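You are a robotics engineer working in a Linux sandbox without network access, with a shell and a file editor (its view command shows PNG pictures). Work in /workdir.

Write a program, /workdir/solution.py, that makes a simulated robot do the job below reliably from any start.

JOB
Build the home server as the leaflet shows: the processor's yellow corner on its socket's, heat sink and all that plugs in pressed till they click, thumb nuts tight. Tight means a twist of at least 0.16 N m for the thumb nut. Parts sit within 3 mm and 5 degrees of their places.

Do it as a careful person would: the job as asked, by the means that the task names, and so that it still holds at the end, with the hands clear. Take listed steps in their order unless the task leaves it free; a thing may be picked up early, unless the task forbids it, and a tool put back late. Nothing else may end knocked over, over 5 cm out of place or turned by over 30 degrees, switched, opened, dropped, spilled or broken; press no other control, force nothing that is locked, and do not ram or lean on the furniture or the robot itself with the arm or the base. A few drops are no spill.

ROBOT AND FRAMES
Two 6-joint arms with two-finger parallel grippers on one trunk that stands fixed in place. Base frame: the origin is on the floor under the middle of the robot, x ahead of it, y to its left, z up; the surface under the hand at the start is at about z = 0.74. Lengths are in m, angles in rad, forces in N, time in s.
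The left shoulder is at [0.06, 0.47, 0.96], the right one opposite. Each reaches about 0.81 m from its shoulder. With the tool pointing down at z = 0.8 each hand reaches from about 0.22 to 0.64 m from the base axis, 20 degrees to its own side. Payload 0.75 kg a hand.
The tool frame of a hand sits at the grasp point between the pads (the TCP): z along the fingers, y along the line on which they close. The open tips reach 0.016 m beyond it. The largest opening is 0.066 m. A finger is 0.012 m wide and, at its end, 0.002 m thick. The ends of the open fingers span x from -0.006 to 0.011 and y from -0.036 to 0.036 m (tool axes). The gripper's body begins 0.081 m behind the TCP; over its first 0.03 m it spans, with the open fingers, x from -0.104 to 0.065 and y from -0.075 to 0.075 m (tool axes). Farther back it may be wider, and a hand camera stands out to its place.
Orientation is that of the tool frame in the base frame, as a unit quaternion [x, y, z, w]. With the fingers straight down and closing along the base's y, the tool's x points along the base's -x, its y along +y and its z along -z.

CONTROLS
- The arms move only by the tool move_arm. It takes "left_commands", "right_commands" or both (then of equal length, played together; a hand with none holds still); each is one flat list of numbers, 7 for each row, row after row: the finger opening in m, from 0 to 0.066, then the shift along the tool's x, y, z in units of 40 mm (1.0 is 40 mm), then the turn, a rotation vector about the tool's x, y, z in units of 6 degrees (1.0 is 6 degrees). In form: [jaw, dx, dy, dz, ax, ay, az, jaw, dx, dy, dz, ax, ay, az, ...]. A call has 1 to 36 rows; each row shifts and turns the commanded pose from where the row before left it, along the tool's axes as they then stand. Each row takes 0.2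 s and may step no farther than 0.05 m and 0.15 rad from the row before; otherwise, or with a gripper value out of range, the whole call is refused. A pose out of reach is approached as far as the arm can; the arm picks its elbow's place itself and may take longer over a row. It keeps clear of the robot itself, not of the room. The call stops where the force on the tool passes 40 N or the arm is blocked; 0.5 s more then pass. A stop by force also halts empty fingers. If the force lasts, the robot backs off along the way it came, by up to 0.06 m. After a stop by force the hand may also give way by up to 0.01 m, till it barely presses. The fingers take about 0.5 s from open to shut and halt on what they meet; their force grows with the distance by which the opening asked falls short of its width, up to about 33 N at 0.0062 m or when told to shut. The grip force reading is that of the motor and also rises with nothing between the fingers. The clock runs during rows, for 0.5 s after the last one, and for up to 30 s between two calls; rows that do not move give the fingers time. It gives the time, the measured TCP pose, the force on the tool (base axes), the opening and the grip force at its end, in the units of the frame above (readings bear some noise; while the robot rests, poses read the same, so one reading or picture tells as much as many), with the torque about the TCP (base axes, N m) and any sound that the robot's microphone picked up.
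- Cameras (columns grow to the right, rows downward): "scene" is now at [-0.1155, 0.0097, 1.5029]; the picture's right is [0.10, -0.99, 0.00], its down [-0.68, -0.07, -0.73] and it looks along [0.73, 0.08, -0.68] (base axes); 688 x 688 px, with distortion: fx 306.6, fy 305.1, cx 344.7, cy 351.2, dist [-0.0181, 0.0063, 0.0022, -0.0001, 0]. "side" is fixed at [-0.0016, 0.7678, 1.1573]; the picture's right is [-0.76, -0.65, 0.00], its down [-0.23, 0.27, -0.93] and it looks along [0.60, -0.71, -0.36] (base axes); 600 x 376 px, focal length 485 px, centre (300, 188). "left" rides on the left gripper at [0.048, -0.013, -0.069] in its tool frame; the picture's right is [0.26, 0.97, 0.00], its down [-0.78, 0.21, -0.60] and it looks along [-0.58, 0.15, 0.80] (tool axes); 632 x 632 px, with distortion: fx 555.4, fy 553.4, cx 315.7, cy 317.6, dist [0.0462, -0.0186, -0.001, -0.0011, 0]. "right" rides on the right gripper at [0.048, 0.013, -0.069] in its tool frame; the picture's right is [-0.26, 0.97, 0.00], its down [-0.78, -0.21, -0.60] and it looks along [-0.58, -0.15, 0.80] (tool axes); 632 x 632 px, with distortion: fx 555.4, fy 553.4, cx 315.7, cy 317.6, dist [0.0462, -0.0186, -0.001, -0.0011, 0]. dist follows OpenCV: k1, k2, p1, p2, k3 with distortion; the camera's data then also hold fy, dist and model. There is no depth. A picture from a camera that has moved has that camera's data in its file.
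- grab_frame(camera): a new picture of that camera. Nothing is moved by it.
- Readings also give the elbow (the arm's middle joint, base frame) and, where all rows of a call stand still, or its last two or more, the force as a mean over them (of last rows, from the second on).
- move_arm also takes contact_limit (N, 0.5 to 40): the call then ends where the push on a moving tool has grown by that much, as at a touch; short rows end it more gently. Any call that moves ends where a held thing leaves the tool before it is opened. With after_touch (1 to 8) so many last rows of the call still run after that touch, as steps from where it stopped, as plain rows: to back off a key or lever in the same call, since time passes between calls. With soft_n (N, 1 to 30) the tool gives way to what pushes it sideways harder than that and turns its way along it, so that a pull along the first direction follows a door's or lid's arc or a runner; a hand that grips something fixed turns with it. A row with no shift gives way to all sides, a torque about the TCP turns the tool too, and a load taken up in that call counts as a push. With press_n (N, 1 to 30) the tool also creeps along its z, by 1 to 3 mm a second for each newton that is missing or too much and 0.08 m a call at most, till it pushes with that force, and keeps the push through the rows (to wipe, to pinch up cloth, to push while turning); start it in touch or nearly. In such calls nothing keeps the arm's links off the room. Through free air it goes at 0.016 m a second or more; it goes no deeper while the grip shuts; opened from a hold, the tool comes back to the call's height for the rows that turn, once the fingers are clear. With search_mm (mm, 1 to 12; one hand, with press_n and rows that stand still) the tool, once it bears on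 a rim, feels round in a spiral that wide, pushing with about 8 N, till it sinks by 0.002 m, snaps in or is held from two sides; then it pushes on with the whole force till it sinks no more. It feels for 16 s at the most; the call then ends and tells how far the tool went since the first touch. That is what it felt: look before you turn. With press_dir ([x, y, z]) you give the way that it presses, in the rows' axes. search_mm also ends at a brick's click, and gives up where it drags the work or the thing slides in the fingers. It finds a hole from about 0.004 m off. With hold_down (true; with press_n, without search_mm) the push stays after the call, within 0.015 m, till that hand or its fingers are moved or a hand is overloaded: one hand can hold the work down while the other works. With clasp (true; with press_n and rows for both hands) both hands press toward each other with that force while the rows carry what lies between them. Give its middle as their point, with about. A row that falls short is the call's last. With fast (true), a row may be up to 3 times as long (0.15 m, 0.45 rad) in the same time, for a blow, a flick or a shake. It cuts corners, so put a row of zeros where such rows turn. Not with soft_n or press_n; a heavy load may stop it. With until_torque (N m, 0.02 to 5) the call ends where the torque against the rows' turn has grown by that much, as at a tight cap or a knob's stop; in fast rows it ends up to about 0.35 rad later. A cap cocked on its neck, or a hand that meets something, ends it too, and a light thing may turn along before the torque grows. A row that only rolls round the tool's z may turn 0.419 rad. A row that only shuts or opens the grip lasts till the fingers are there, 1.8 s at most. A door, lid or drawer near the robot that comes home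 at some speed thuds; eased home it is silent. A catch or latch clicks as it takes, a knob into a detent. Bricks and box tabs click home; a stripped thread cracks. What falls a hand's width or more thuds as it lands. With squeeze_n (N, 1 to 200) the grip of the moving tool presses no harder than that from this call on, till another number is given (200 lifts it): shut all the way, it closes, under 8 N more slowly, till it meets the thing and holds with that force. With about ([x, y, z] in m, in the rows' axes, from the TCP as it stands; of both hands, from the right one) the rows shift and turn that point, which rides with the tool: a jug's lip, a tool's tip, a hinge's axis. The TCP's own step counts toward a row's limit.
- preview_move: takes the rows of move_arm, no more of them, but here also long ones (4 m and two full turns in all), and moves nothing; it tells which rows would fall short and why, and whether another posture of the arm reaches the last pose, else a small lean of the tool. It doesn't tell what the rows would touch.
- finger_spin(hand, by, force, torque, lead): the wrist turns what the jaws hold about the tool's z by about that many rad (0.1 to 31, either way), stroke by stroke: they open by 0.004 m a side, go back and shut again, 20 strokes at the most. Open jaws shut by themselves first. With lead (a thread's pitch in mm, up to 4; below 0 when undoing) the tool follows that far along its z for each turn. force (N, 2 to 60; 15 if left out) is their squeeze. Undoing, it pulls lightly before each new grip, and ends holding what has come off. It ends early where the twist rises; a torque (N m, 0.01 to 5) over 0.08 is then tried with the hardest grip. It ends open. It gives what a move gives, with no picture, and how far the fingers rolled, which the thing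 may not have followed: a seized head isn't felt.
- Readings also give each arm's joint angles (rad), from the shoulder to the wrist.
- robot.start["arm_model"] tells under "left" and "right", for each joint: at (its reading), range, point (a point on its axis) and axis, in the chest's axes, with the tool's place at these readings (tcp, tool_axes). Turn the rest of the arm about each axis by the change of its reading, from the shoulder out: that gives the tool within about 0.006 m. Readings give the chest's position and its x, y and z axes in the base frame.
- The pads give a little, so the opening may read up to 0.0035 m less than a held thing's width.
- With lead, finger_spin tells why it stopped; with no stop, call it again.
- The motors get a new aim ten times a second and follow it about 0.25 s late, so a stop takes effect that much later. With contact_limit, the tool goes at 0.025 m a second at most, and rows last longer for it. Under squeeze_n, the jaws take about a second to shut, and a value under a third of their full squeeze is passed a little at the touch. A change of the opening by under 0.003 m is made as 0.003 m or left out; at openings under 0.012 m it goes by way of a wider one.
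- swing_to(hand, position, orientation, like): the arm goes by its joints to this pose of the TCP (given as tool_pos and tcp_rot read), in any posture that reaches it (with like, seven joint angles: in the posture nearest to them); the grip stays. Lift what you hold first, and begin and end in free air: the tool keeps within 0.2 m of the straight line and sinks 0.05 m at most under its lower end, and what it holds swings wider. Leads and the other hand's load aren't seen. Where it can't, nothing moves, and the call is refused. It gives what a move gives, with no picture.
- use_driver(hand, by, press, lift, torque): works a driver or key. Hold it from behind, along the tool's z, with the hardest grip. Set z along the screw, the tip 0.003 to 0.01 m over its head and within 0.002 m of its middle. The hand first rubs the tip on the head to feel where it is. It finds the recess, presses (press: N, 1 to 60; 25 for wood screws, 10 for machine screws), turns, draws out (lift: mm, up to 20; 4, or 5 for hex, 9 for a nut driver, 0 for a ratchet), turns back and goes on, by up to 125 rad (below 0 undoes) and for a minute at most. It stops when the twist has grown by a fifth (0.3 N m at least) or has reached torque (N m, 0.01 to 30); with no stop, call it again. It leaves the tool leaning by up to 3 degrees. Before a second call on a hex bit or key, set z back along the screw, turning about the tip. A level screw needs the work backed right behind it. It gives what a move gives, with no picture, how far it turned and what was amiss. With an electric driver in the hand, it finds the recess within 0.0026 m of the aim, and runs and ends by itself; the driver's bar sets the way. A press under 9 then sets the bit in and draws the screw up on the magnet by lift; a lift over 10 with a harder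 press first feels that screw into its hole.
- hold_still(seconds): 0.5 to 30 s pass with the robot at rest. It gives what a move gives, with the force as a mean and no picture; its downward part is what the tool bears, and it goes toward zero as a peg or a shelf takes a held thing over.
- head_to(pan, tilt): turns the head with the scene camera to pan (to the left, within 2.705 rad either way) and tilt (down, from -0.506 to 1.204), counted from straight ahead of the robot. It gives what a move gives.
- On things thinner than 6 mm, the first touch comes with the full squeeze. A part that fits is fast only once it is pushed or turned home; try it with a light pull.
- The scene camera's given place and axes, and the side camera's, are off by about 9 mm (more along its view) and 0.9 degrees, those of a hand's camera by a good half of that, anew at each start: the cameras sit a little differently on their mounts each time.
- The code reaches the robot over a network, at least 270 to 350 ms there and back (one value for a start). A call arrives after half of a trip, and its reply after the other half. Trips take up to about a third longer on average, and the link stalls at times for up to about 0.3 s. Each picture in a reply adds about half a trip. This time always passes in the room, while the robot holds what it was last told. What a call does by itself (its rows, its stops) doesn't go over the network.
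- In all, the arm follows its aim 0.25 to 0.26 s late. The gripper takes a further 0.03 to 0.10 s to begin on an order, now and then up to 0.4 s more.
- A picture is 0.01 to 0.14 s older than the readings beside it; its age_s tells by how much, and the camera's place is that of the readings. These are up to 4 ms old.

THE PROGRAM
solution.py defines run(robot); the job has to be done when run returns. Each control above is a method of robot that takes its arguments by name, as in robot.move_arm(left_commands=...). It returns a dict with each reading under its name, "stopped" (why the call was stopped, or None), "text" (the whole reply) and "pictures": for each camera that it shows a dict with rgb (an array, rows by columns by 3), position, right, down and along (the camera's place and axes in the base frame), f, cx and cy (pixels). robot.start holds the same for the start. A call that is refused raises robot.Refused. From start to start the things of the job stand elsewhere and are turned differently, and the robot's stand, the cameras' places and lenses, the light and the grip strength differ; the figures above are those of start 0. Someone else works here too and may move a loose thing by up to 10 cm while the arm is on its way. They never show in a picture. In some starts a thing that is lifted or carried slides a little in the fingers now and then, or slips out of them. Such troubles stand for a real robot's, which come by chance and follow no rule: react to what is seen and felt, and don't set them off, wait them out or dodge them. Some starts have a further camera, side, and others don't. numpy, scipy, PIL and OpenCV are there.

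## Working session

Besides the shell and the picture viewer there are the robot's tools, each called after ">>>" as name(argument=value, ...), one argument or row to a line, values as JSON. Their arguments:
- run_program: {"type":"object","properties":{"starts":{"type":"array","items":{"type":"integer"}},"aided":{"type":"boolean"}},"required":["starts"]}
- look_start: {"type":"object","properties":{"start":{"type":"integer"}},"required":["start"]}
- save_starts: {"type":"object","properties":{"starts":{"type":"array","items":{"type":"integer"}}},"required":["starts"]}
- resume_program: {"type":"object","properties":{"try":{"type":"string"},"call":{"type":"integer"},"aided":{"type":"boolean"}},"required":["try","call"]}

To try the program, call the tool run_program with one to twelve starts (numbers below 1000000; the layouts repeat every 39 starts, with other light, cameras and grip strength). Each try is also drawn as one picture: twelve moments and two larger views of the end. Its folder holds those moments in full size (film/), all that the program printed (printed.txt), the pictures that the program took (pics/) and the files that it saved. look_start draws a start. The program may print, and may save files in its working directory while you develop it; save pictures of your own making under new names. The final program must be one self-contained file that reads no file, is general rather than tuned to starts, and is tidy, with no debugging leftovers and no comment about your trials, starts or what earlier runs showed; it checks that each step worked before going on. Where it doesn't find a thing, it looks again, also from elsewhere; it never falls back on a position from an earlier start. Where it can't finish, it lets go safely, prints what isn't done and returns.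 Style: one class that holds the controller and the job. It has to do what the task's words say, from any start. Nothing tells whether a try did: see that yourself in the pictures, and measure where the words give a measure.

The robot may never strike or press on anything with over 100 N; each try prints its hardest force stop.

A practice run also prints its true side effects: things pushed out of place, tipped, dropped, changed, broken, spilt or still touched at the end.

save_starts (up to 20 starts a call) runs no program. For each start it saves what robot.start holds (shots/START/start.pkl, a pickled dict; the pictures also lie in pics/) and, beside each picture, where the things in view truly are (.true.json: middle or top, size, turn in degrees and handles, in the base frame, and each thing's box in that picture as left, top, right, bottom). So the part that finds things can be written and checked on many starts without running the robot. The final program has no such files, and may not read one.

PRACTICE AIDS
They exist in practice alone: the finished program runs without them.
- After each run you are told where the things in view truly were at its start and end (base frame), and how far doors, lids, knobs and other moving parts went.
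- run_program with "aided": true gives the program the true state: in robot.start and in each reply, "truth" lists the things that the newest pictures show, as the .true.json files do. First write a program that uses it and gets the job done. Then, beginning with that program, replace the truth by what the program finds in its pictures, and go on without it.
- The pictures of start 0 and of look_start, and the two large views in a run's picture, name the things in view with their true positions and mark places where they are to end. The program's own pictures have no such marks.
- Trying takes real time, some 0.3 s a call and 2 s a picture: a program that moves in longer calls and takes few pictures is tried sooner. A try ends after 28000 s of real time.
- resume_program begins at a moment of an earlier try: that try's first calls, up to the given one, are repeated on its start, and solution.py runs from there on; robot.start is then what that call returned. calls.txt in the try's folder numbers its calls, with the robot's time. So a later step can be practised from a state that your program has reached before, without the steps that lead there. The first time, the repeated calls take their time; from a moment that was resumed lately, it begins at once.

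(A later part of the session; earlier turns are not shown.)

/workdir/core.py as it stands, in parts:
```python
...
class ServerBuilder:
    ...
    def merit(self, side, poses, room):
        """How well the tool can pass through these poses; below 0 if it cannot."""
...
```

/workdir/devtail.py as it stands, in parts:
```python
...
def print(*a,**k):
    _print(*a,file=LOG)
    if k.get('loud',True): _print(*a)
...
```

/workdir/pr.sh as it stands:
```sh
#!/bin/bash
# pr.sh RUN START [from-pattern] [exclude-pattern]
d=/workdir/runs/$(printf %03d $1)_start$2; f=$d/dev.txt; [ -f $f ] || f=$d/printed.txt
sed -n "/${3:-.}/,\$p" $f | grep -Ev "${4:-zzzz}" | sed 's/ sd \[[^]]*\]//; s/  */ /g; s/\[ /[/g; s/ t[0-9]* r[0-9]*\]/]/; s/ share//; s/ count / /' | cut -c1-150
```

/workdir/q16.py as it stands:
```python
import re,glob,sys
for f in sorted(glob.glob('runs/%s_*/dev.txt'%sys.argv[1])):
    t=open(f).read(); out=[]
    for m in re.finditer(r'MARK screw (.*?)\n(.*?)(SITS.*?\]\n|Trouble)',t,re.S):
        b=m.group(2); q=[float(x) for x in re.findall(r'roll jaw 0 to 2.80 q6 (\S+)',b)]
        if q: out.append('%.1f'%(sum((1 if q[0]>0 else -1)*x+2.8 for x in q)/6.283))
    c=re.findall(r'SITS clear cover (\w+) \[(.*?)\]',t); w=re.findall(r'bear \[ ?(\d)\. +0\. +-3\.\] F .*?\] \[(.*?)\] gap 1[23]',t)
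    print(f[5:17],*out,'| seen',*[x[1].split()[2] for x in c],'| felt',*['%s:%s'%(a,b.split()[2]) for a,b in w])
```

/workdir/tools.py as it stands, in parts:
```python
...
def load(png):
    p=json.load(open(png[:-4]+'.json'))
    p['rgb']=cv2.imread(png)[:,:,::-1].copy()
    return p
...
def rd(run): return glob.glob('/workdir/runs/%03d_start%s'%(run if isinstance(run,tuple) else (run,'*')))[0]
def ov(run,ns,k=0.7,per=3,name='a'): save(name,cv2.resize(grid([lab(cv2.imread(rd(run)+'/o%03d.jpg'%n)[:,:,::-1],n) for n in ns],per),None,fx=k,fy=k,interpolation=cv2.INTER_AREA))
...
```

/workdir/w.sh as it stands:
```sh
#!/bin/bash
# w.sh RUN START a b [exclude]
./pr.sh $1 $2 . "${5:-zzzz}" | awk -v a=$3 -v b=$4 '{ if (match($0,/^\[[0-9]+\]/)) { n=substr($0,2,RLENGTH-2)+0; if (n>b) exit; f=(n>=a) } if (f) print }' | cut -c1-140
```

>>> run_program(
  starts=[263,264,265,266,267,268,269,270,271,272,273,274],
)

```text
start 263: the program ran to its end; ended at 2551 s after 1115 calls; force stops 0; side effects: none; picture: runs/047_start263/film.png
truly, at the start (base frame, m): server chassis middle [0.446, -0.021, 0.81], turned -85.0 degrees; processor middle [0.449, 0.172, 0.758], turned -89.0 degrees; spacer tube middle [0.547, -0.21, 0.803], turned -88.0 degrees; spacer tube middle [0.549, -0.27, 0.803], turned -88.0 degrees; spacer tube middle [0.551, -0.33, 0.803], turned -88.0 degrees; spacer tube middle [0.553, -0.39, 0.803], turned -88.0 degrees; clear cover middle [0.362, -0.327, 0.771], turned -86.0 degrees; heat sink middle [0.346, 0.325, 0.759], turned -89.0 degrees; memory module middle [0.445, 0.352, 0.762], turned -89.0 degrees; memory module middle [0.446, 0.312, 0.762], turned -89.0 degrees; boot stick middle [0.544, 0.174, 0.765], turned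 -89.0 degrees; network card middle [0.447, 0.272, 0.775], turned -89.0 degrees; controller card middle [0.448, 0.232, 0.777], turned -89.0 degrees; red drive middle [0.542, 0.274, 0.797], turned -89.0 degrees; yellow drive middle [0.54, 0.354, 0.797], turned -89.0 degrees; blue drive middle [0.543, 0.234, 0.797], turned -89.0 degrees
truly, at the end (base frame, m): server chassis middle [0.364, 0.014, 0.81], turned -91.0 degrees; processor middle [0.325, 0.066, 0.763], turned -91.0 degrees; spacer tube middle [0.448, 0.115, 0.807], turned -37.0 degrees; spacer tube middle [0.445, -0.089, 0.807], turned -107.0 degrees; spacer tube middle [0.284, 0.117, 0.807], turned 1.0 degrees; spacer tube middle [0.281, -0.087, 0.807], turned 2.0 degrees; clear cover middle [0.364, 0.015, 0.879], turned 89.0 degrees; heat sink middle [0.325, 0.067, 0.781], turned -91.0 degrees; memory module middle [0.324, 0.007, 0.774], turned -91.0 degrees; memory module middle [0.324, -0.02, 0.775], turned -91.0 degrees; boot stick middle [0.406, 0.09, 0.777], turned -91.0 degrees; network card middle [0.324, -0.049, 0.787], turned -90.0 degrees; controller card middle [0.404, -0.058, 0.789], turned -91.0 degrees; red drive middle [0.406, 0.059, 0.81], turned -90.0 degrees; yellow drive middle [0.405, 0.031, 0.809], turned -91.0 degrees; blue drive middle [0.405, 0.003, 0.81], turned -91.0 degrees
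[35 t122 r360] HUNT 12 clear cover True [-40.0 -23.3  -0.5  -0.1  -0.3   2.4]
Trouble: the heat sink does not go in
[202 t462 r723] REGROUP heat sink
   !call 204 move_arm stopped in row 7 (left hand): the held thing left the tool; the commanded pose is now the measured one
Trouble: the left hand was stopped on its way
[204 t465 r725] REGROUP heat sink
The server is built.
[1115 t2551 r2669] end {'move_arm': 1320, 'grab_frame': 201} cpu 370

start 264: the program ran to its end; ended at 2554 s after 1110 calls; force stops 0; side effects: none; picture: runs/047_start264/film.png
truly, at the start (base frame, m): server chassis middle [0.515, -0.07, 0.81], turned -90.0 degrees; processor middle [0.5, 0.12, 0.758], turned -90.0 degrees; spacer tube middle [0.592, -0.244, 0.803], turned -90.0 degrees; spacer tube middle [0.592, -0.304, 0.803], turned -90.0 degrees; spacer tube middle [0.592, -0.364, 0.803], turned -90.0 degrees; spacer tube middle [0.593, -0.424, 0.803], turned -90.0 degrees; clear cover middle [0.431, -0.398, 0.771], turned 87.0 degrees; heat sink middle [0.4, 0.275, 0.759], turned -90.0 degrees; memory module middle [0.5, 0.3, 0.762], turned -90.0 degrees; memory module middle [0.5, 0.26, 0.762], turned -90.0 degrees; boot stick middle [0.595, 0.12, 0.765], turned -90.0 degrees; network card middle [0.5, 0.22, 0.775], turned -90.0 degrees; controller card middle [0.5, 0.18, 0.777], turned -90.0 degrees; red drive middle [0.595, 0.22, 0.797], turned -90.0 degrees; yellow drive middle [0.595, 0.3, 0.797], turned -90.0 degrees; blue drive middle [0.595, 0.18, 0.797], turned -90.0 degrees
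truly, at the end (base frame, m): server chassis middle [0.396, -0.055, 0.81], turned -93.0 degrees; processor middle [0.359, 0.0, 0.763], turned -93.0 degrees; spacer tube middle [0.484, 0.042, 0.807], turned 28.0 degrees; spacer tube middle [0.472, -0.161, 0.807], turned -110.0 degrees; spacer tube middle [0.32, 0.051, 0.807], turned 13.0 degrees; spacer tube middle [0.309, -0.152, 0.807], turned -3.0 degrees; clear cover middle [0.397, -0.055, 0.879], turned -93.0 degrees; heat sink middle [0.359, -0.001, 0.781], turned -93.0 degrees; memory module middle [0.355, -0.061, 0.774], turned -93.0 degrees; memory module middle [0.354, -0.088, 0.774], turned -93.0 degrees; boot stick middle [0.441, 0.019, 0.777], turned -93.0 degrees; network card middle [0.352, -0.117, 0.787], turned -93.0 degrees; controller card middle [0.433, -0.129, 0.789], turned -93.0 degrees; red drive middle [0.439, -0.012, 0.81], turned -93.0 degrees; yellow drive middle [0.438, -0.04, 0.81], turned -93.0 degrees; blue drive middle [0.436, -0.068, 0.81], turned -93.0 degrees
[35 t112 r307] HUNT 12 clear cover True [-12.5 -63.0  -0.1  -0.0  -0.4  -2.9]
   !call 1052 move_arm stopped in row 3 (right hand): the arm was blocked; the commanded pose is now the measured one
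The server is built.
[1110 t2554 r2654] end {'move_arm': 1366, 'grab_frame': 206} cpu 355

start 265: the program ran to its end; ended at 636 s after 186 calls; force stops 0; side effects: none; picture: runs/047_start265/film.png
truly, at the start (base frame, m): server chassis middle [0.518, 0.034, 0.81], turned -85.0 degrees; processor middle [0.478, 0.227, 0.758], turned -93.0 degrees; spacer tube middle [0.594, -0.159, 0.803], turned -90.0 degrees; spacer tube middle [0.594, -0.219, 0.803], turned -90.0 degrees; spacer tube middle [0.595, -0.279, 0.803], turned -90.0 degrees; spacer tube middle [0.595, -0.339, 0.803], turned -90.0 degrees; clear cover middle [0.446, -0.25, 0.771], turned -90.0 degrees; heat sink middle [0.385, 0.386, 0.759], turned -93.0 degrees; memory module middle [0.486, 0.407, 0.762], turned -93.0 degrees; memory module middle [0.485, 0.367, 0.762], turned -93.0 degrees; boot stick middle [0.573, 0.222, 0.765], turned -93.0 degrees; network card middle [0.483, 0.327, 0.775], turned -93.0 degrees; controller card middle [0.481, 0.287, 0.777], turned -93.0 degrees; red drive middle [0.578, 0.322, 0.797], turned -93.0 degrees; yellow drive middle [0.581, 0.402, 0.797], turned -93.0 degrees; blue drive middle [0.576, 0.282, 0.797], turned -93.0 degrees
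truly, at the end (base frame, m): server chassis middle [0.397, 0.039, 0.81], turned -90.0 degrees; processor middle [0.492, 0.226, 0.762], turned -93.0 degrees; spacer tube middle [0.594, -0.159, 0.803], turned -90.0 degrees; spacer tube middle [0.594, -0.219, 0.803], turned -90.0 degrees; spacer tube middle [0.595, -0.279, 0.803], turned -90.0 degrees; spacer tube middle [0.595, -0.339, 0.803], turned -90.0 degrees; clear cover middle [0.446, -0.25, 0.771], turned -90.0 degrees; heat sink middle [0.385, 0.386, 0.759], turned -93.0 degrees; memory module middle [0.486, 0.406, 0.762], turned -93.0 degrees; memory module middle [0.484, 0.366, 0.762], turned -93.0 degrees; boot stick middle [0.573, 0.222, 0.765], turned -93.0 degrees; network card middle [0.482, 0.327, 0.775], turned -93.0 degrees; controller card middle [0.481, 0.287, 0.777], turned -93.0 degrees; red drive middle [0.577, 0.322, 0.797], turned -93.0 degrees; yellow drive middle [0.581, 0.402, 0.797], turned -93.0 degrees; blue drive middle [0.576, 0.282, 0.797], turned -93.0 degrees
Trouble: the fingers missed the processor
[79 t210 r348] REGROUP processor
[91 t246 r417] HUNT 20 processor True [47.2 96.4 -0.3  0.1  0.1 41.0]
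Trouble: the left hand has no good grip on the processor
[92 t256 r423] REGROUP processor
[103 t295 r514] HUNT 24 processor True [ -39.5  -32.1   -3.4   -0.3   -0.1 -131.1]
Trouble: the left hand has no good grip on the processor
[104 t307 r521] REGROUP processor
[115 t346 r637] HUNT 28 processor True [ 21.6  -0.2  -3.2  -1.1  -0.4 -90.8]
Trouble: the left hand has no good grip on the processor
[116 t360 r644] REGROUP processor
Trouble: the left hand has no good grip on the processor
[129 t419 r795] REGROUP processor
Trouble: the left hand has no good grip on the processor
[142 t474 r916] REGROUP processor
Trouble: the left hand has no good grip on the processor
[155 t526 r995] REGROUP processor
Trouble: the left hand has no good grip on the processor
[168 t574 r1065] REGROUP processor
Trouble: the left hand has no good grip on the processor
Stopped: the processor could not be fitted. Not done: processor, heat sink, first memory module, second memory module, controller card, network card, boot stick, grey drive, blue drive, yellow drive, red drive, far left spacer tube, near left spacer tube, far right spacer tube, near right spacer tube, clear cover, far right thumb nut, near right thumb nut, near left thumb nut, far left thumb nut.
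[186 t635 r1141] end {'move_arm': 189, 'grab_frame': 52} cpu 259

start 266: the program ran to its end; ended at 2422 s after 1007 calls; force stops 0; side effects: none; picture: runs/047_start266/film.png
truly, at the start (base frame, m): server chassis middle [0.454, -0.019, 0.81], turned -83.0 degrees; processor middle [0.428, 0.181, 0.758], turned -95.0 degrees; spacer tube middle [0.553, -0.205, 0.803], turned -90.0 degrees; spacer tube middle [0.553, -0.265, 0.803], turned -90.0 degrees; spacer tube middle [0.553, -0.325, 0.803], turned -90.0 degrees; spacer tube middle [0.553, -0.385, 0.803], turned -90.0 degrees; clear cover middle [0.405, -0.295, 0.771], turned -90.0 degrees; heat sink middle [0.343, 0.344, 0.759], turned -95.0 degrees; memory module middle [0.445, 0.36, 0.762], turned -95.0 degrees; memory module middle [0.441, 0.32, 0.762], turned -95.0 degrees; boot stick middle [0.523, 0.172, 0.765], turned -95.0 degrees; network card middle [0.437, 0.28, 0.775], turned -95.0 degrees; controller card middle [0.434, 0.24, 0.777], turned -95.0 degrees; red drive middle [0.532, 0.272, 0.797], turned -95.0 degrees; yellow drive middle [0.539, 0.351, 0.797], turned -95.0 degrees; blue drive middle [0.528, 0.232, 0.797], turned -95.0 degrees
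truly, at the end (base frame, m): server chassis middle [0.366, -0.003, 0.81], turned -97.0 degrees; processor middle [0.333, 0.054, 0.763], turned -97.0 degrees; spacer tube middle [0.46, 0.088, 0.807], turned -39.0 degrees; spacer tube middle [0.434, -0.115, 0.807], turned -35.0 degrees; spacer tube middle [0.298, 0.109, 0.807], turned 67.0 degrees; spacer tube middle [0.272, -0.094, 0.807], turned -25.0 degrees; clear cover middle [0.367, -0.003, 0.879], turned -97.0 degrees; heat sink middle [0.333, 0.054, 0.781], turned -98.0 degrees; memory module middle [0.326, -0.006, 0.774], turned -97.0 degrees; memory module middle [0.322, -0.033, 0.774], turned -97.0 degrees; boot stick middle [0.417, 0.067, 0.777], turned -97.0 degrees; network card middle [0.318, -0.061, 0.787], turned -97.0 degrees; controller card middle [0.398, -0.079, 0.789], turned -97.0 degrees; red drive middle [0.413, 0.037, 0.81], turned -97.0 degrees; yellow drive middle [0.409, 0.009, 0.81], turned -97.0 degrees; blue drive middle [0.406, -0.019, 0.81], turned -97.0 degrees
   !call 847 move_arm stopped in row 5 (left hand): the held thing left the tool; the commanded pose is now the measured one
Trouble: the left hand was stopped on its way
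[847 t1965 r2220] REGROUP far left thumb nut
   !call 888 move_arm stopped in row 6 (left hand): the held thing left the tool; the commanded pose is now the measured one
Trouble: the left hand was stopped on its way
[888 t2089 r2332] REGROUP far left thumb nut
   !call 979 move_arm stopped in row 3 (right hand): the arm was blocked; the commanded pose is now the measured one
The server is built.
[1007 t2421 r2638] end {'move_arm': 1238, 'grab_frame': 198} cpu 453

start 267: the program ran to its end; ended at 2637 s after 1137 calls; force stops 0; side effects: none; picture: runs/047_start267/film.png
truly, at the start (base frame, m): server chassis middle [0.379, -0.115, 0.81], turned -96.0 degrees; processor middle [0.402, 0.082, 0.758], turned -90.0 degrees; spacer tube middle [0.494, -0.317, 0.803], turned -90.0 degrees; spacer tube middle [0.494, -0.377, 0.803], turned -90.0 degrees; spacer tube middle [0.494, -0.437, 0.803], turned -90.0 degrees; spacer tube middle [0.494, -0.497, 0.803], turned -90.0 degrees; clear cover middle [0.346, -0.407, 0.771], turned -90.0 degrees; heat sink middle [0.301, 0.237, 0.759], turned -90.0 degrees; memory module middle [0.401, 0.262, 0.762], turned -90.0 degrees; memory module middle [0.401, 0.222, 0.762], turned -90.0 degrees; boot stick middle [0.497, 0.082, 0.765], turned -90.0 degrees; network card middle [0.401, 0.182, 0.775], turned -90.0 degrees; controller card middle [0.401, 0.142, 0.777], turned -90.0 degrees; red drive middle [0.496, 0.182, 0.797], turned -90.0 degrees; yellow drive middle [0.496, 0.262, 0.797], turned -90.0 degrees; blue drive middle [0.496, 0.142, 0.797], turned -90.0 degrees
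truly, at the end (base frame, m): server chassis middle [0.356, -0.104, 0.81], turned -97.0 degrees; processor middle [0.322, -0.047, 0.763], turned -97.0 degrees; spacer tube middle [0.45, -0.013, 0.807], turned 11.0 degrees; spacer tube middle [0.426, -0.215, 0.807], turned -23.0 degrees; spacer tube middle [0.287, 0.007, 0.807], turned 174.0 degrees; spacer tube middle [0.262, -0.195, 0.807], turned -7.0 degrees; clear cover middle [0.356, -0.104, 0.879], turned 83.0 degrees; heat sink middle [0.323, -0.047, 0.781], turned -97.0 degrees; memory module middle [0.316, -0.107, 0.774], turned -97.0 degrees; memory module middle [0.312, -0.134, 0.774], turned -97.0 degrees; boot stick middle [0.406, -0.033, 0.777], turned -97.0 degrees; network card middle [0.309, -0.163, 0.787], turned -97.0 degrees; controller card middle [0.388, -0.18, 0.789], turned -97.0 degrees; red drive middle [0.402, -0.064, 0.81], turned -97.0 degrees; yellow drive middle [0.399, -0.092, 0.81], turned -97.0 degrees; blue drive middle [0.396, -0.12, 0.81], turned -97.0 degrees
   !call 709 move_arm stopped in row 6 (right hand): the held thing left the tool; the commanded pose is now the measured one
   !call 1053 move_arm stopped in row 5 (right hand): the arm was blocked; the commanded pose is now the measured one
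   !call 1080 move_arm stopped in row 5 (right hand): the arm was blocked; the commanded pose is now the measured one
   !call 1105 move_arm stopped in row 3 (right hand): the arm was blocked; the commanded pose is now the measured one
The server is built.
[1137 t2637 r2798] end {'move_arm': 1454, 'grab_frame': 213} cpu 396

start 268: the program ran to its end; ended at 2296 s after 965 calls; force stops 0; side effects: none; picture: runs/047_start268/film.png
truly, at the start (base frame, m): server chassis middle [0.377, -0.025, 0.81], turned -86.0 degrees; processor middle [0.4, 0.17, 0.758], turned -90.0 degrees; spacer tube middle [0.503, -0.205, 0.803], turned -90.0 degrees; spacer tube middle [0.503, -0.265, 0.803], turned -90.0 degrees; spacer tube middle [0.503, -0.325, 0.803], turned -90.0 degrees; spacer tube middle [0.503, -0.385, 0.803], turned -90.0 degrees; clear cover middle [0.33, -0.309, 0.771], turned -166.0 degrees; heat sink middle [0.3, 0.325, 0.759], turned -90.0 degrees; memory module middle [0.4, 0.35, 0.762], turned -90.0 degrees; memory module middle [0.4, 0.31, 0.762], turned -90.0 degrees; boot stick middle [0.495, 0.17, 0.765], turned -90.0 degrees; network card middle [0.4, 0.27, 0.775], turned -90.0 degrees; controller card middle [0.4, 0.23, 0.777], turned -90.0 degrees; red drive middle [0.495, 0.27, 0.797], turned -90.0 degrees; yellow drive middle [0.495, 0.35, 0.797], turned -90.0 degrees; blue drive middle [0.495, 0.23, 0.797], turned -90.0 degrees
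truly, at the end (base frame, m): server chassis middle [0.367, 0.019, 0.81], turned -91.0 degrees; processor middle [0.328, 0.071, 0.763], turned -91.0 degrees; spacer tube middle [0.451, 0.118, 0.807], turned -9.0 degrees; spacer tube middle [0.447, -0.085, 0.807], turned -107.0 degrees; spacer tube middle [0.287, 0.123, 0.807], turned 106.0 degrees; spacer tube middle [0.283, -0.082, 0.807], turned -18.0 degrees; clear cover middle [0.367, 0.018, 0.879], turned 89.0 degrees; heat sink middle [0.328, 0.071, 0.781], turned -91.0 degrees; memory module middle [0.327, 0.011, 0.774], turned -91.0 degrees; memory module middle [0.326, -0.016, 0.774], turned -91.0 degrees; boot stick middle [0.41, 0.094, 0.777], turned -91.0 degrees; network card middle [0.325, -0.044, 0.787], turned -91.0 degrees; controller card middle [0.406, -0.054, 0.789], turned -91.0 degrees; red drive middle [0.409, 0.063, 0.81], turned -91.0 degrees; yellow drive middle [0.408, 0.035, 0.81], turned -91.0 degrees; blue drive middle [0.408, 0.006, 0.809], turned -91.0 degrees
[35 t123 r359] HUNT 12 clear cover True [-25.1 -13.7   0.2  -0.0  -0.3 -76.0]
The server is built.
[965 t2296 r2457] end {'move_arm': 1200, 'grab_frame': 184} cpu 331

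start 269: the program ran to its end; ended at 2541 s after 1023 calls; force stops 0; side effects: none; picture: runs/047_start269/film.png
truly, at the start (base frame, m): server chassis middle [0.404, -0.019, 0.81], turned -89.0 degrees; processor middle [0.4, 0.17, 0.758], turned -90.0 degrees; spacer tube middle [0.505, -0.211, 0.803], turned -90.0 degrees; spacer tube middle [0.506, -0.271, 0.803], turned -90.0 degrees; spacer tube middle [0.506, -0.331, 0.803], turned -90.0 degrees; spacer tube middle [0.506, -0.391, 0.803], turned -90.0 degrees; clear cover middle [0.358, -0.302, 0.771], turned -90.0 degrees; heat sink middle [0.3, 0.325, 0.759], turned -90.0 degrees; memory module middle [0.4, 0.35, 0.762], turned -90.0 degrees; memory module middle [0.4, 0.31, 0.762], turned -90.0 degrees; boot stick middle [0.495, 0.17, 0.765], turned -90.0 degrees; network card middle [0.4, 0.27, 0.775], turned -90.0 degrees; controller card middle [0.4, 0.23, 0.777], turned -90.0 degrees; red drive middle [0.495, 0.27, 0.797], turned -90.0 degrees; yellow drive middle [0.495, 0.35, 0.797], turned -90.0 degrees; blue drive middle [0.495, 0.23, 0.797], turned -90.0 degrees
truly, at the end (base frame, m): server chassis middle [0.365, 0.017, 0.81], turned -90.0 degrees; processor middle [0.325, 0.069, 0.763], turned -90.0 degrees; spacer tube middle [0.448, 0.119, 0.807], turned -20.0 degrees; spacer tube middle [0.447, -0.085, 0.807], turned -27.0 degrees; spacer tube middle [0.284, 0.12, 0.807], turned 76.0 degrees; spacer tube middle [0.283, -0.085, 0.807], turned -17.0 degrees; clear cover middle [0.365, 0.017, 0.879], turned -90.0 degrees; heat sink middle [0.326, 0.069, 0.781], turned -90.0 degrees; memory module middle [0.326, 0.009, 0.774], turned -90.0 degrees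; memory module middle [0.325, -0.017, 0.774], turned -90.0 degrees; boot stick middle [0.407, 0.093, 0.777], turned -90.0 degrees; network card middle [0.325, -0.046, 0.787], turned -90.0 degrees; controller card middle [0.406, -0.055, 0.789], turned -90.0 degrees; red drive middle [0.407, 0.062, 0.81], turned -90.0 degrees; yellow drive middle [0.407, 0.034, 0.81], turned -90.0 degrees; blue drive middle [0.406, 0.006, 0.81], turned -90.0 degrees
Trouble: the far right thumb nut does not go in
[683 t1647 r1971] REGROUP far right thumb nut
The server is built.
[1023 t2541 r2666] end {'move_arm': 1337, 'grab_frame': 213} cpu 373

start 270: the program ran to its end; ended at 2594 s after 1145 calls; force stops 0; side effects: none; picture: runs/047_start270/film.png
truly, at the start (base frame, m): server chassis middle [0.479, 0.061, 0.81], turned -5.0 degrees; processor middle [0.502, 0.273, 0.758], turned -91.0 degrees; spacer tube middle [0.61, -0.105, 0.803], turned -91.0 degrees; spacer tube middle [0.61, -0.165, 0.803], turned -91.0 degrees; spacer tube middle [0.609, -0.225, 0.803], turned -91.0 degrees; spacer tube middle [0.609, -0.285, 0.803], turned -91.0 degrees; clear cover middle [0.462, -0.193, 0.771], turned -91.0 degrees; heat sink middle [0.405, 0.43, 0.759], turned -91.0 degrees; memory module middle [0.506, 0.453, 0.762], turned -91.0 degrees; memory module middle [0.505, 0.413, 0.762], turned -91.0 degrees; boot stick middle [0.597, 0.271, 0.765], turned -91.0 degrees; network card middle [0.504, 0.373, 0.775], turned -91.0 degrees; controller card middle [0.503, 0.333, 0.777], turned -91.0 degrees; red drive middle [0.599, 0.371, 0.797], turned -91.0 degrees; yellow drive middle [0.601, 0.451, 0.797], turned -91.0 degrees; blue drive middle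 [0.598, 0.331, 0.797], turned -91.0 degrees
truly, at the end (base frame, m): server chassis middle [0.386, 0.072, 0.81], turned -89.0 degrees; processor middle [0.344, 0.122, 0.763], turned -89.0 degrees; spacer tube middle [0.465, 0.175, 0.807], turned 3.0 degrees; spacer tube middle [0.47, -0.029, 0.807], turned -71.0 degrees; spacer tube middle [0.301, 0.172, 0.807], turned 77.0 degrees; spacer tube middle [0.306, -0.032, 0.807], turned -16.0 degrees; clear cover middle [0.385, 0.072, 0.879], turned 91.0 degrees; heat sink middle [0.344, 0.123, 0.781], turned -89.0 degrees; memory module middle [0.346, 0.063, 0.774], turned -89.0 degrees; memory module middle [0.346, 0.036, 0.774], turned -89.0 degrees; boot stick middle [0.425, 0.148, 0.777], turned -88.0 degrees; network card middle [0.347, 0.007, 0.787], turned -89.0 degrees; controller card middle [0.428, 0.0, 0.789], turned -89.0 degrees; red drive middle [0.426, 0.117, 0.81], turned -89.0 degrees; yellow drive middle [0.426, 0.089, 0.81], turned -89.0 degrees; blue drive middle [0.427, 0.061, 0.81], turned -89.0 degrees
   !heard 423 pop
The server is built.
[1145 t2594 r2626] end {'move_arm': 1355, 'grab_frame': 199} cpu 361

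start 271: the program ran to its end; ended at 2582 s after 1061 calls; force stops 0; side effects: none; picture: runs/047_start271/film.png
truly, at the start (base frame, m): server chassis middle [0.452, -0.067, 0.81], turned -94.0 degrees; processor middle [0.442, 0.132, 0.758], turned -87.0 degrees; spacer tube middle [0.553, -0.264, 0.803], turned -88.0 degrees; spacer tube middle [0.555, -0.324, 0.803], turned -88.0 degrees; spacer tube middle [0.557, -0.384, 0.803], turned -88.0 degrees; spacer tube middle [0.559, -0.444, 0.803], turned -88.0 degrees; clear cover middle [0.408, -0.36, 0.771], turned -88.0 degrees; heat sink middle [0.334, 0.281, 0.759], turned -87.0 degrees; memory module middle [0.432, 0.311, 0.762], turned -87.0 degrees; memory module middle [0.434, 0.271, 0.762], turned -87.0 degrees; boot stick middle [0.537, 0.137, 0.765], turned -87.0 degrees; network card middle [0.437, 0.231, 0.775], turned -87.0 degrees; controller card middle [0.439, 0.191, 0.777], turned -87.0 degrees; red drive middle [0.531, 0.237, 0.797], turned -87.0 degrees; yellow drive middle [0.527, 0.316, 0.797], turned -87.0 degrees; blue drive middle [0.534, 0.197, 0.797], turned -87.0 degrees
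truly, at the end (base frame, m): server chassis middle [0.36, -0.045, 0.81], turned -88.0 degrees; processor middle [0.319, 0.006, 0.763], turned -88.0 degrees; spacer tube middle [0.439, 0.061, 0.807], turned 15.0 degrees; spacer tube middle [0.445, -0.144, 0.807], turned -105.0 degrees; spacer tube middle [0.275, 0.054, 0.807], turned 83.0 degrees; spacer tube middle [0.282, -0.149, 0.807], turned -88.0 degrees; clear cover middle [0.361, -0.044, 0.879], turned -88.0 degrees; heat sink middle [0.319, 0.006, 0.781], turned -88.0 degrees; memory module middle [0.32, -0.054, 0.774], turned -88.0 degrees; memory module middle [0.321, -0.081, 0.774], turned -88.0 degrees; boot stick middle [0.399, 0.033, 0.777], turned -88.0 degrees; network card middle [0.322, -0.11, 0.787], turned -88.0 degrees; controller card middle [0.403, -0.115, 0.789], turned -88.0 degrees; red drive middle [0.4, 0.002, 0.81], turned -88.0 degrees; yellow drive middle [0.401, -0.026, 0.81], turned -88.0 degrees; blue drive middle [0.402, -0.054, 0.81], turned -88.0 degrees
Trouble: the near left spacer tube cannot be lined up
[538 t1226 r1480] REGROUP near left spacer tube
[543 t1239 r1515] HUNT 121 chassis True [  62.2 -101.2    0.1   -0.0   -0.0   12.8]
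The server is built.
[1061 t2582 r2650] end {'move_arm': 1322, 'grab_frame': 207} cpu 369

start 272: the program ran to its end; ended at 2498 s after 1060 calls; force stops 0; side effects: none; picture: runs/047_start272/film.png
truly, at the start (base frame, m): server chassis middle [0.445, -0.125, 0.81], turned -86.0 degrees; processor middle [0.446, 0.073, 0.758], turned -91.0 degrees; spacer tube middle [0.554, -0.314, 0.803], turned -90.0 degrees; spacer tube middle [0.555, -0.374, 0.803], turned -90.0 degrees; spacer tube middle [0.555, -0.434, 0.803], turned -90.0 degrees; spacer tube middle [0.555, -0.494, 0.803], turned -90.0 degrees; clear cover middle [0.392, -0.428, 0.771], turned -90.0 degrees; heat sink middle [0.348, 0.229, 0.759], turned -91.0 degrees; memory module middle [0.448, 0.253, 0.762], turned -91.0 degrees; memory module middle [0.448, 0.213, 0.762], turned -91.0 degrees; boot stick middle [0.541, 0.071, 0.765], turned -91.0 degrees; network card middle [0.447, 0.173, 0.775], turned -91.0 degrees; controller card middle [0.447, 0.133, 0.777], turned -91.0 degrees; red drive middle [0.542, 0.171, 0.797], turned -91.0 degrees; yellow drive middle [0.543, 0.251, 0.797], turned -91.0 degrees; blue drive middle [0.542, 0.131, 0.797], turned -91.0 degrees
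truly, at the end (base frame, m): server chassis middle [0.365, -0.117, 0.81], turned -92.0 degrees; processor middle [0.326, -0.063, 0.763], turned -92.0 degrees; spacer tube middle [0.45, -0.018, 0.807], turned 13.0 degrees; spacer tube middle [0.443, -0.222, 0.807], turned -99.0 degrees; spacer tube middle [0.286, -0.013, 0.807], turned 81.0 degrees; spacer tube middle [0.279, -0.216, 0.807], turned -18.0 degrees; clear cover middle [0.365, -0.117, 0.879], turned 88.0 degrees; heat sink middle [0.326, -0.064, 0.781], turned -92.0 degrees; memory module middle [0.324, -0.124, 0.774], turned -92.0 degrees; memory module middle [0.323, -0.151, 0.774], turned -92.0 degrees; boot stick middle [0.408, -0.043, 0.777], turned -92.0 degrees; network card middle [0.322, -0.18, 0.787], turned -92.0 degrees; controller card middle [0.403, -0.19, 0.789], turned -92.0 degrees; red drive middle [0.407, -0.074, 0.81], turned -92.0 degrees; yellow drive middle [0.406, -0.102, 0.81], turned -92.0 degrees; blue drive middle [0.405, -0.13, 0.81], turned -92.0 degrees
[35 t122 r350] HUNT 12 clear cover True [-14.9 -23.9  -0.2  -0.1  -0.2  -0.3]
   !call 974 move_arm stopped in row 5 (right hand): the arm was blocked; the commanded pose is now the measured one
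   !call 1001 move_arm stopped in row 5 (right hand): the arm was blocked; the commanded pose is now the measured one
The server is built.
[1060 t2497 r2702] end {'move_arm': 1345, 'grab_frame': 190} cpu 378

start 273: the program ran to its end; ended at 2782 s after 1189 calls; force stops 0; side effects: none; picture: runs/047_start273/film.png
truly, at the start (base frame, m): server chassis middle [0.502, 0.087, 0.81], turned -87.0 degrees; processor middle [0.5, 0.27, 0.758], turned -90.0 degrees; spacer tube middle [0.597, -0.11, 0.803], turned -93.0 degrees; spacer tube middle [0.594, -0.17, 0.803], turned -93.0 degrees; spacer tube middle [0.591, -0.23, 0.803], turned -93.0 degrees; spacer tube middle [0.589, -0.29, 0.803], turned -93.0 degrees; clear cover middle [0.445, -0.193, 0.771], turned -93.0 degrees; heat sink middle [0.4, 0.425, 0.759], turned -90.0 degrees; memory module middle [0.5, 0.45, 0.762], turned -90.0 degrees; memory module middle [0.5, 0.41, 0.762], turned -90.0 degrees; boot stick middle [0.595, 0.27, 0.765], turned -90.0 degrees; network card middle [0.5, 0.37, 0.775], turned -90.0 degrees; controller card middle [0.5, 0.33, 0.777], turned -90.0 degrees; red drive middle [0.595, 0.37, 0.797], turned -90.0 degrees; yellow drive middle [0.595, 0.45, 0.797], turned -90.0 degrees; blue drive middle [0.595, 0.33, 0.797], turned -90.0 degrees
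truly, at the end (base frame, m): server chassis middle [0.393, 0.077, 0.81], turned -89.0 degrees; processor middle [0.352, 0.129, 0.763], turned -89.0 degrees; spacer tube middle [0.474, 0.18, 0.807], turned -43.0 degrees; spacer tube middle [0.477, -0.024, 0.807], turned -118.0 degrees; spacer tube middle [0.31, 0.177, 0.807], turned 73.0 degrees; spacer tube middle [0.313, -0.027, 0.807], turned -17.0 degrees; clear cover middle [0.394, 0.076, 0.879], turned -89.0 degrees; heat sink middle [0.353, 0.128, 0.781], turned -89.0 degrees; memory module middle [0.353, 0.068, 0.774], turned -89.0 degrees; memory module middle [0.354, 0.041, 0.774], turned -89.0 degrees; boot stick middle [0.433, 0.153, 0.777], turned -89.0 degrees; network card middle [0.354, 0.012, 0.787], turned -89.0 degrees; controller card middle [0.435, 0.005, 0.789], turned -89.0 degrees; red drive middle [0.434, 0.122, 0.81], turned -89.0 degrees; yellow drive middle [0.434, 0.094, 0.81], turned -89.0 degrees; blue drive middle [0.434, 0.066, 0.81], turned -89.0 degrees
Trouble: the far left thumb nut is not where it was
[1062 t2417 r2437] REGROUP far left thumb nut
The server is built.
[1189 t2782 r2773] end {'move_arm': 1417, 'grab_frame': 213} cpu 416

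start 274: the program ran to its end; ended at 2375 s after 1009 calls; force stops 0; side effects: none; picture: runs/047_start274/film.png
truly, at the start (base frame, m): server chassis middle [0.458, -0.068, 0.81], turned -90.0 degrees; processor middle [0.444, 0.131, 0.758], turned -92.0 degrees; spacer tube middle [0.542, -0.269, 0.803], turned -90.0 degrees; spacer tube middle [0.542, -0.329, 0.803], turned -90.0 degrees; spacer tube middle [0.542, -0.389, 0.803], turned -90.0 degrees; spacer tube middle [0.542, -0.449, 0.803], turned -90.0 degrees; clear cover middle [0.394, -0.359, 0.771], turned -90.0 degrees; heat sink middle [0.351, 0.29, 0.759], turned -92.0 degrees; memory module middle [0.452, 0.311, 0.762], turned -92.0 degrees; memory module middle [0.45, 0.271, 0.762], turned -92.0 degrees; boot stick middle [0.539, 0.127, 0.765], turned -92.0 degrees; network card middle [0.449, 0.231, 0.775], turned -92.0 degrees; controller card middle [0.447, 0.191, 0.777], turned -92.0 degrees; red drive middle [0.544, 0.227, 0.797], turned -92.0 degrees; yellow drive middle [0.547, 0.307, 0.797], turned -92.0 degrees; blue drive middle [0.542, 0.187, 0.797], turned -92.0 degrees
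truly, at the end (base frame, m): server chassis middle [0.36, -0.087, 0.81], turned -86.0 degrees; processor middle [0.316, -0.038, 0.763], turned -86.0 degrees; spacer tube middle [0.435, 0.021, 0.807], turned 5.0 degrees; spacer tube middle [0.449, -0.184, 0.807], turned -86.0 degrees; spacer tube middle [0.271, 0.008, 0.807], turned 112.0 degrees; spacer tube middle [0.285, -0.195, 0.807], turned 3.0 degrees; clear cover middle [0.36, -0.088, 0.879], turned -86.0 degrees; heat sink middle [0.317, -0.038, 0.781], turned -86.0 degrees; memory module middle [0.321, -0.098, 0.774], turned -86.0 degrees; memory module middle [0.323, -0.125, 0.774], turned -86.0 degrees; boot stick middle [0.396, -0.009, 0.777], turned -86.0 degrees; network card middle [0.325, -0.154, 0.787], turned -86.0 degrees; controller card middle [0.406, -0.156, 0.789], turned -86.0 degrees; red drive middle [0.398, -0.04, 0.81], turned -86.0 degrees; yellow drive middle [0.4, -0.067, 0.81], turned -86.0 degrees; blue drive middle [0.402, -0.095, 0.81], turned -86.0 degrees
The server is built.
[1009 t2374 r2579] end {'move_arm': 1280, 'grab_frame': 202} cpu 348
```

```bash
cd /workdir && ./pr.sh 47 265 "install processor" "haul|roll|HOLD" | head -60 | cut -c1-140; python3 q16.py 047
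```

```text
[35] MARK install processor
[35] MARK shove chassis
[38] pic 13 left chassis 0.75 126 move [-1.1 0.4 -0.2 -0.0 0.0 0.1]
[41] settle 3 [-20.0 -17.0 -20.6 -0.1 0.9 -0.6] -> [0.7 -0.4 0.7 -0.6 0.4 -0.2]
[43] settle 1 [-1.1 -0.3 -3.7 0.2 0.3 0.0] -> [-0.1 0.3 0.4 0.4 0.1 0.2]
[45] pic 14 right chassis 0.77 137 move [1.6 1.3 0.5 0.0 0.1 -0.3]
[46] settle 1 [20.1 -5.9 -12.3 1.0 -0.5 -0.6] -> [0.6 0.9 1.8 -0.4 -0.1 -0.1]
[48] settle 1 [1.2 3.4 1.5 0.0 -0.5 -0.1] -> [-0.7 -1.2 0.6 -0.7 -0.5 0.0]
[67] pic 15 scene chassis 0.84 994 move [-0.7 -0.0 0.5 0.0 0.1 0.3]
[67] POS chassis [396.0 36.5 740.0] yaw -89.8 tilt 0.0
[68] GRIP left processor merit -1.18 [-3.0 0.0 13.0] tilt 0 take 0 put 0
[70] pic 16 left parts tray 0.72 238 move [-0.1 -0.6 -0.4 0.1 0.0 0.1]
[70] pic 16 left processor 0.76 68 move [-0.1 -0.1 -0.1 -0.0 -0.0 -0.0]
[71] settle 1 [-4.8 -1.4 -24.4 -0.1 0.1 -0.0] -> [-1.7 0.5 -2.5 -0.7 -1.0 -0.2]
[77] settle 5 [6.6 -4.1 1.3 -0.6 -0.9 -0.2] -> [-0.1 -0.2 0.9 -0.4 -0.3 -0.1]
Trouble: the fingers missed the processor
[79] REGROUP processor
[79] MARK regroup
[85] pic 17 scene chassis 0.84 994 move [0.0 -0.2 0.2 0.0 0.0 0.0]
[87] pic 18 left chassis 0.63 474 move [-1.3 -0.7 0.3 0.0 -0.0 -0.2]
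[87] pic 18 left chassis 0.63 474 move [-0.0 -0.0 0.0 -0.0 -0.0 -0.0]
[87] pic 18 left chassis 0.32 252 move [1.8 0.2 -0.6 0.0 0.0 2.1]
[87] pic 18 left chassis 0.17 129 move [-1.9 3.0 0.4 -0.0 0.0 1.1]
[87] pic 18 left chassis 0.63 475 move [5.9 -4.5 0.0 -0.0 -0.0 7.9]
[87] HUNT 18 chassis False 
[89] pic 19 left parts tray 0.52 260 move [0.9 -0.1 0.3 -0.0 -0.0 -0.3]
[89] pic 19 left processor 0.07 8 move [0.2 0.3 0.0 -0.0 -0.0 -0.0]
[89] pic 19 left processor 0.31 39 move [6.0 4.7 0.0 0.0 -0.0 0.4]
[89] pic 19 left processor 0.00 0 move [0.0 0.0 0.0 0.0 0.0 0.0]
[89] pic 19 left processor 0.00 0 move [0.0 0.0 0.0 0.0 0.0 0.0]
[89] pic 19 left processor 0.00 0 move [0.0 0.0 0.0 0.0 0.0 0.0]
[89] pic 19 left processor 0.00 0 move [0.0 0.0 0.0 0.0 0.0 0.0]
[89] HUNT 19 processor False 
[91] pic 20 left parts tray 0.70 342 move [-0.1 -0.6 0.1 -0.1 0.0 0.0]
[91] pic 20 left processor 0.05 6 move [-0.4 -0.5 -0.0 0.0 0.0 0.0]
[91] pic 20 left processor 0.30 36 move [-4.7 8.2 0.0 0.0 0.0 0.4]
[91] pic 20 left processor 0.23 2 move [2.0 0.8 -0.9 0.0 0.0 0.4]
[91] pic 20 left processor 0.53 14 move [-1.3 -0.3 -0.3 -0.0 0.1 -0.5]
[91] pic 20 left processor 0.33 3 move [-0.8 2.1 -0.9 -0.1 0.0 0.4]
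[91] pic 20 left processor 0.52 15 move [0.6 -1.2 -0.8 0.1 -0.0 0.8]
[91] HUNT 20 processor True [47.2 96.4 -0.3 0.1 0.1 41.0]
[91] MARK install processor
[92] GRIP left processor merit -3.84 [3.0 0.0 16.5] tilt 0 take 0 put 0
Trouble: the left hand has no good grip on the processor
[92] REGROUP processor
[92] MARK regroup
[97] pic 21 scene chassis 0.83 987 move [0.1 0.1 0.0 0.0 0.0 0.1]
[99] pic 22 left chassis 0.64 477 move [0.0 0.0 0.0 -0.0 -0.0 -0.1]
[99] pic 22 left chassis 0.64 476 move [0.0 -0.0 -0.0 -0.0 -0.0 -0.0]
[99] pic 22 left chassis 0.34 258 move [3.2 0.2 -0.1 0.0 0.0 2.6]
[99] pic 22 left chassis 0.22 160 move [1.6 0.2 0.1 0.0 0.0 2.2]
[99] pic 22 left chassis 0.25 188 move [-1.5 0.1 -0.5 -0.0 0.1 2.4]
[99] HUNT 22 chassis False 
[101] pic 23 left parts tray 0.64 323 move [-0.0 1.4 -0.1 0.0 0.0 -0.0]
[101] pic 23 left processor 0.07 7 move [0.4 -1.8 1.8 -0.0 0.1 0.9]
[101] pic 23 left processor 0.13 12 move [7.4 -1.5 1.1 -0.0 -0.1 1.3]
[101] pic 23 left processor 0.19 7 move [1.0 -2.3 -0.5 -0.1 0.0 0.7]
[101] pic 23 left processor 0.19 7 move [-1.0 2.4 -0.6 0.1 -0.0 0.6]
[101] pic 23 left processor 0.18 7 move [1.6 -0.5 -0.9 -0.0 -0.0 0.3]
[101] pic 23 left processor 0.15 10 move [-2.1 -1.2 -0.0 0.0 0.0 -0.8]
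047_start263 6.1 6.1 6.0 6.0 | seen -1.1 | felt 2:3.0 3:0.8
047_start264 6.0 6.0 6.1 6.1 | seen 0.0 | felt 2:-0.7
047_start265 | seen | felt
047_start266 6.0 6.0 6.0 6.0 | seen -0.8 | felt 2:-0.3
047_start267 1.2 6.0 6.0 6.0 | seen -1.1 | felt 2:-0.8
047_start268 6.0 6.1 6.1 6.1 | seen -0.6 | felt 2:-1.0
047_start269 6.1 6.2 6.0 6.1 | seen 0.1 | felt 2:0.4 3:1.4 4:1.5 5:2.2 4:1.7
047_start270 6.0 6.1 6.0 6.1 | seen 0.0 | felt 2:4.7 3:0.8
047_start271 6.0 6.2 6.0 6.0 | seen -1.4 | felt 2:0.4
047_start272 6.0 6.1 6.0 6.0 | seen -0.1 | felt 2:-1.1
047_start273 6.1 6.0 6.0 6.0 | seen -0.3 | felt 2:0.1
047_start274 5.9 6.0 6.1 6.3 | seen 1.9 | felt 2:1.3 3:3.6 4:2.7 5:3.9 4:1.8
```

```bash
cd /workdir && python3 - <<'E'
from tools import *
ov((47,265),[16,19,20,23,24,27],0.65,3)
import pickle
L=pickle.load(open(rd((47,265))+'/log.pkl','rb'))
for k in range(70,81):
    c,a,r=L[k-1]; print(k,c,len(a.get('left_commands',[]))//7,r.get('left_tool_pos'),r.get('left_finger_gap'),r.get('left_force'),r.get('heard'))
E
```

```text
70 grab_frame 0 None None None None
71 move_arm 4 [0.4808, 0.2282, 0.804] 0.0478 [-2.7, 2.3, 3.0] None
72 move_arm 5 [0.4725, 0.2326, 0.7682] 0.0478 [2.9, -0.9, 2.7] None
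73 move_arm 3 [0.4769, 0.2295, 0.7673] 0.0478 [-2.6, 2.7, 3.6] None
74 move_arm 3 [0.4782, 0.2286, 0.7671] 0.0478 [-1.3, 0.8, 2.5] None
75 move_arm 3 [0.4815, 0.2267, 0.7712] 0.0478 [-9.6, 6.0, 2.4] None
76 move_arm 3 [0.4803, 0.2271, 0.7715] 0.0478 [-8.9, 4.4, 2.6] None
77 move_arm 3 [0.4792, 0.2287, 0.7686] 0.0478 [-9.0, 6.3, 3.0] None
78 move_arm 1 [0.4796, 0.2284, 0.7687] 0.0274 [-3.8, 2.7, 3.0] None
79 move_arm 1 [0.48, 0.228, 0.7689] 0.0482 [-3.8, 1.3, 2.8] None
80 move_arm 2 [0.4804, 0.2278, 0.7689] 0.0482 [7.1, -3.1, -1.5] None
```

View /workdir/v/a.png

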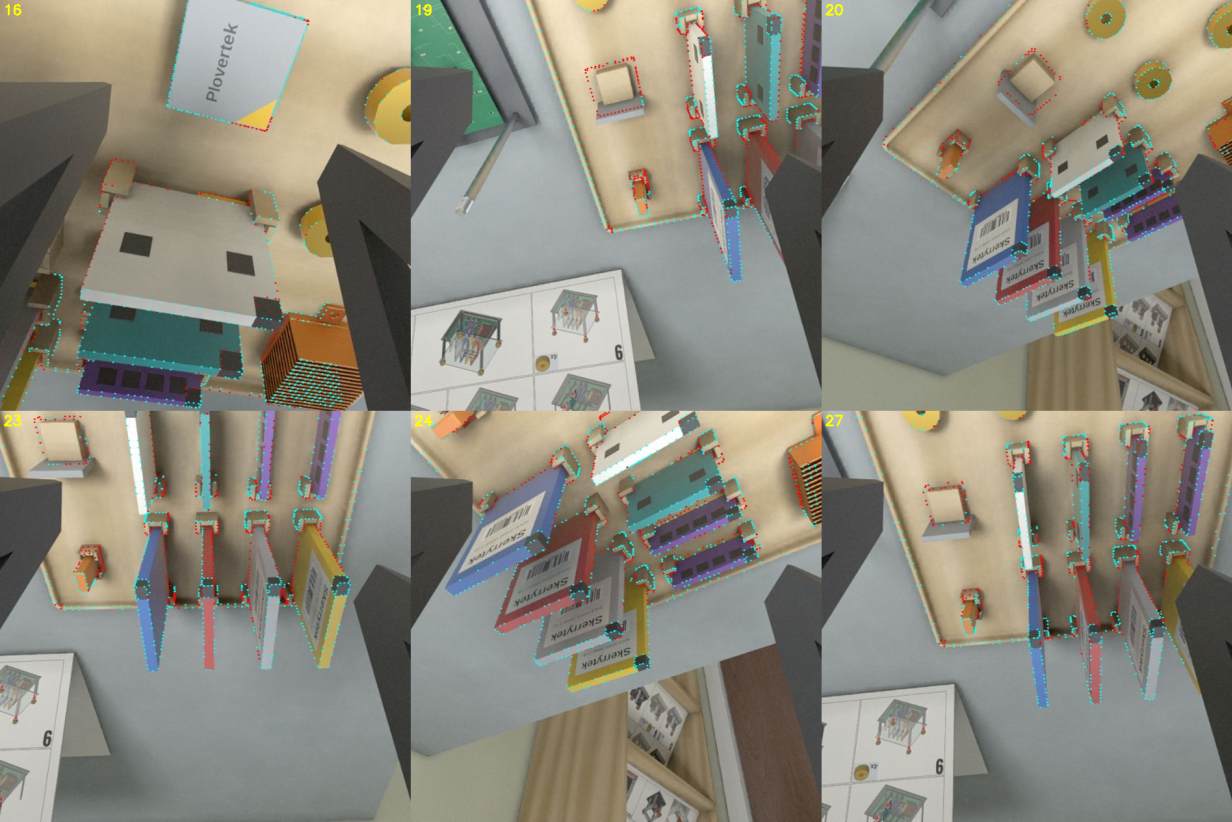

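```bash
cd /workdir && python3 - <<'E'
import re,glob,numpy as np
rows={}
for f in sorted(glob.glob('runs/04[3-7]_*/dev.txt')):
    t=open(f).read()
    for m in re.finditer(r'GRIP \w+ (.*?) merit[^\n]*\n(?:[^\n]*pic [^\n]*\n)+[^\n]*settle \d \[[^\n]*\n[^\n]*settle \d \[(.*?)\]',t):
        v=np.array(m.group(2).split(),float); rows.setdefault(m.group(1).split()[-1],[]).append(np.hypot(*v[:2]))
for k,v in rows.items(): print(k,len(v),np.round(np.percentile(v,[50,90,97,99,100]),1))
E
./w.sh 47 271 505 548 "haul|roll|HOLD" | cut -c1-125 | head -60
```

```text
processor 55 [1.6 2.9 4.3 6.1 7.8]
sink 52 [1.2 2.2 2.5 2.8 2.9]
module 96 [1.1 2.2 2.9 3.4 4. ]
card 97 [1.6 2.5 2.9 3.1 3.9]
stick 49 [1.8 3.2 3.5 3.7 3.8]
drive 192 [1.6 3.2 4.3 4.9 5.2]
tube 186 [1.4 2.7 3.2 3.6 4.4]
cover 51 [1.4 2.6 3.4 3.9 4.1]
nut 372 [1.4 3.  3.6 4.  4.8]
[505] bear [0. 0. 0.] F [-6.2 -13. 0.1] [-0.0 -0.8 127.0 -0.5 0.7 -0.1] gap 13.0
[507] pic 115 left chassis 0.67 253 move [-0.5 -0.4 -0.5 -0.1 0.1 0.0]
[507] pic 115 left far left spacer tube 0.99 113 move [-0.3 0.2 -0.3 0.1 -0.0 0.0]
[507] SIGHT 0.99 far left spacer tube [0.2 -0.9 119.0 0.2 0.1 -0.2]
[512] pic 116 left chassis 0.58 141 move [-0.0 -0.2 -0.3 -0.0 0.0 0.0]
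[512] pic 116 left far left spacer tube 0.82 122 move [-0.8 0.4 0.0 0.4 0.2 0.0]
[512] SITS far left spacer tube True [-0.8 0.4 0.0 0.4 0.2 0.0]
[512] MARK install near left spacer tube
[513] GRIP right near left spacer tube merit 1.44 [1.1 -0.3 111.1] tilt 30 take 30 put 30
[515] pic 117 right cover tray 0.81 111 move [-1.8 -0.1 0.2 0.2 -0.0 -0.0]
[515] pic 117 right near left spacer tube 0.63 48 move [-0.2 -0.1 0.2 0.0 -0.0 0.0]
[517] settle 2 [-6.4 -10.7 -27.9 -0.9 0.5 -0.2] -> [0.4 0.5 -1.7 0.2 0.2 -0.2]
[519] settle 1 [-1.5 -0.2 -2.0 0.2 0.4 -0.2] -> [-0.6 1.2 0.9 0.2 0.3 -0.1]
[525] pic 118 left chassis 0.68 238 move [-0.1 0.3 0.8 0.1 -0.1 -0.1]
[526] pic 119 left chassis 0.68 225 move [-0.2 0.1 0.3 0.0 -0.0 -0.0]
[526] pic 119 left near left spacer tube 0.87 117 move [1.0 -0.7 1.1 -0.7 -0.2 0.4]
[526] pic 119 left near left spacer tube 0.88 119 move [1.2 -0.8 1.3 -0.5 0.2 0.3]
[526] pic 119 left near left spacer tube 0.88 122 move [1.5 -1.0 1.6 -0.2 1.0 0.3]
[526] SIGHT 0.87 near left spacer tube [-1.3 0.6 159.6 -0.7 0.2 0.5]
[531] settle 5 [2.1 1.0 -21.6 0.2 0.7 -0.5] -> [0.7 1.1 -0.7 -0.1 1.0 0.0]
[533] pic 120 left chassis 0.66 262 move [0.3 -0.9 -0.7 -0.1 0.0 0.0]
[533] pic 120 left near left spacer tube 0.51 55 move [-0.4 0.1 0.0 0.1 0.3 -0.0]
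[533] pic 120 left near left spacer tube 0.55 60 move [-0.0 -0.2 2.0 -0.0 -0.0 0.0]
[533] pic 120 left near left spacer tube 0.62 63 move [-0.0 -0.3 11.0 -0.1 -0.1 0.0]
[533] SIGHT 0.62 near left spacer tube [0.5 -1.4 152.7 -1.1 -0.6 -0.1]
[538] settle 5 [0.7 0.5 -17.7 -0.6 1.1 0.1] -> [0.2 -3.1 -6.8 -0.8 0.9 0.2]
Trouble: the near left spacer tube cannot be lined up
[538] REGROUP near left spacer tube
[538] MARK regroup
[543] pic 121 scene chassis 0.06 41 move [-0.4 -1.9 -1.3 -0.1 0.0 -0.0]
[543] pic 121 scene chassis 0.06 41 move [-0.1 -1.9 -0.8 -0.0 0.0 -0.5]
[543] pic 121 scene chassis 0.54 356 move [0.5 16.4 1.1 0.1 0.0 -4.8]
[543] pic 121 scene chassis 0.24 164 move [0.7 5.2 -0.3 0.0 0.0 -0.8]
[543] pic 121 scene chassis 0.17 124 move [0.4 -5.8 0.8 -0.0 -0.0 -0.4]
[543] pic 121 scene chassis 0.19 132 move [1.5 14.1 -0.2 0.1 0.0 -5.1]
[543] HUNT 121 chassis True [62.2 -101.2 0.1 -0.0 -0.0 12.8]
[545] pic 122 left chassis 0.66 309 move [-0.4 1.6 -0.3 -0.1 0.1 -0.1]
[545] MARK install near left spacer tube
```

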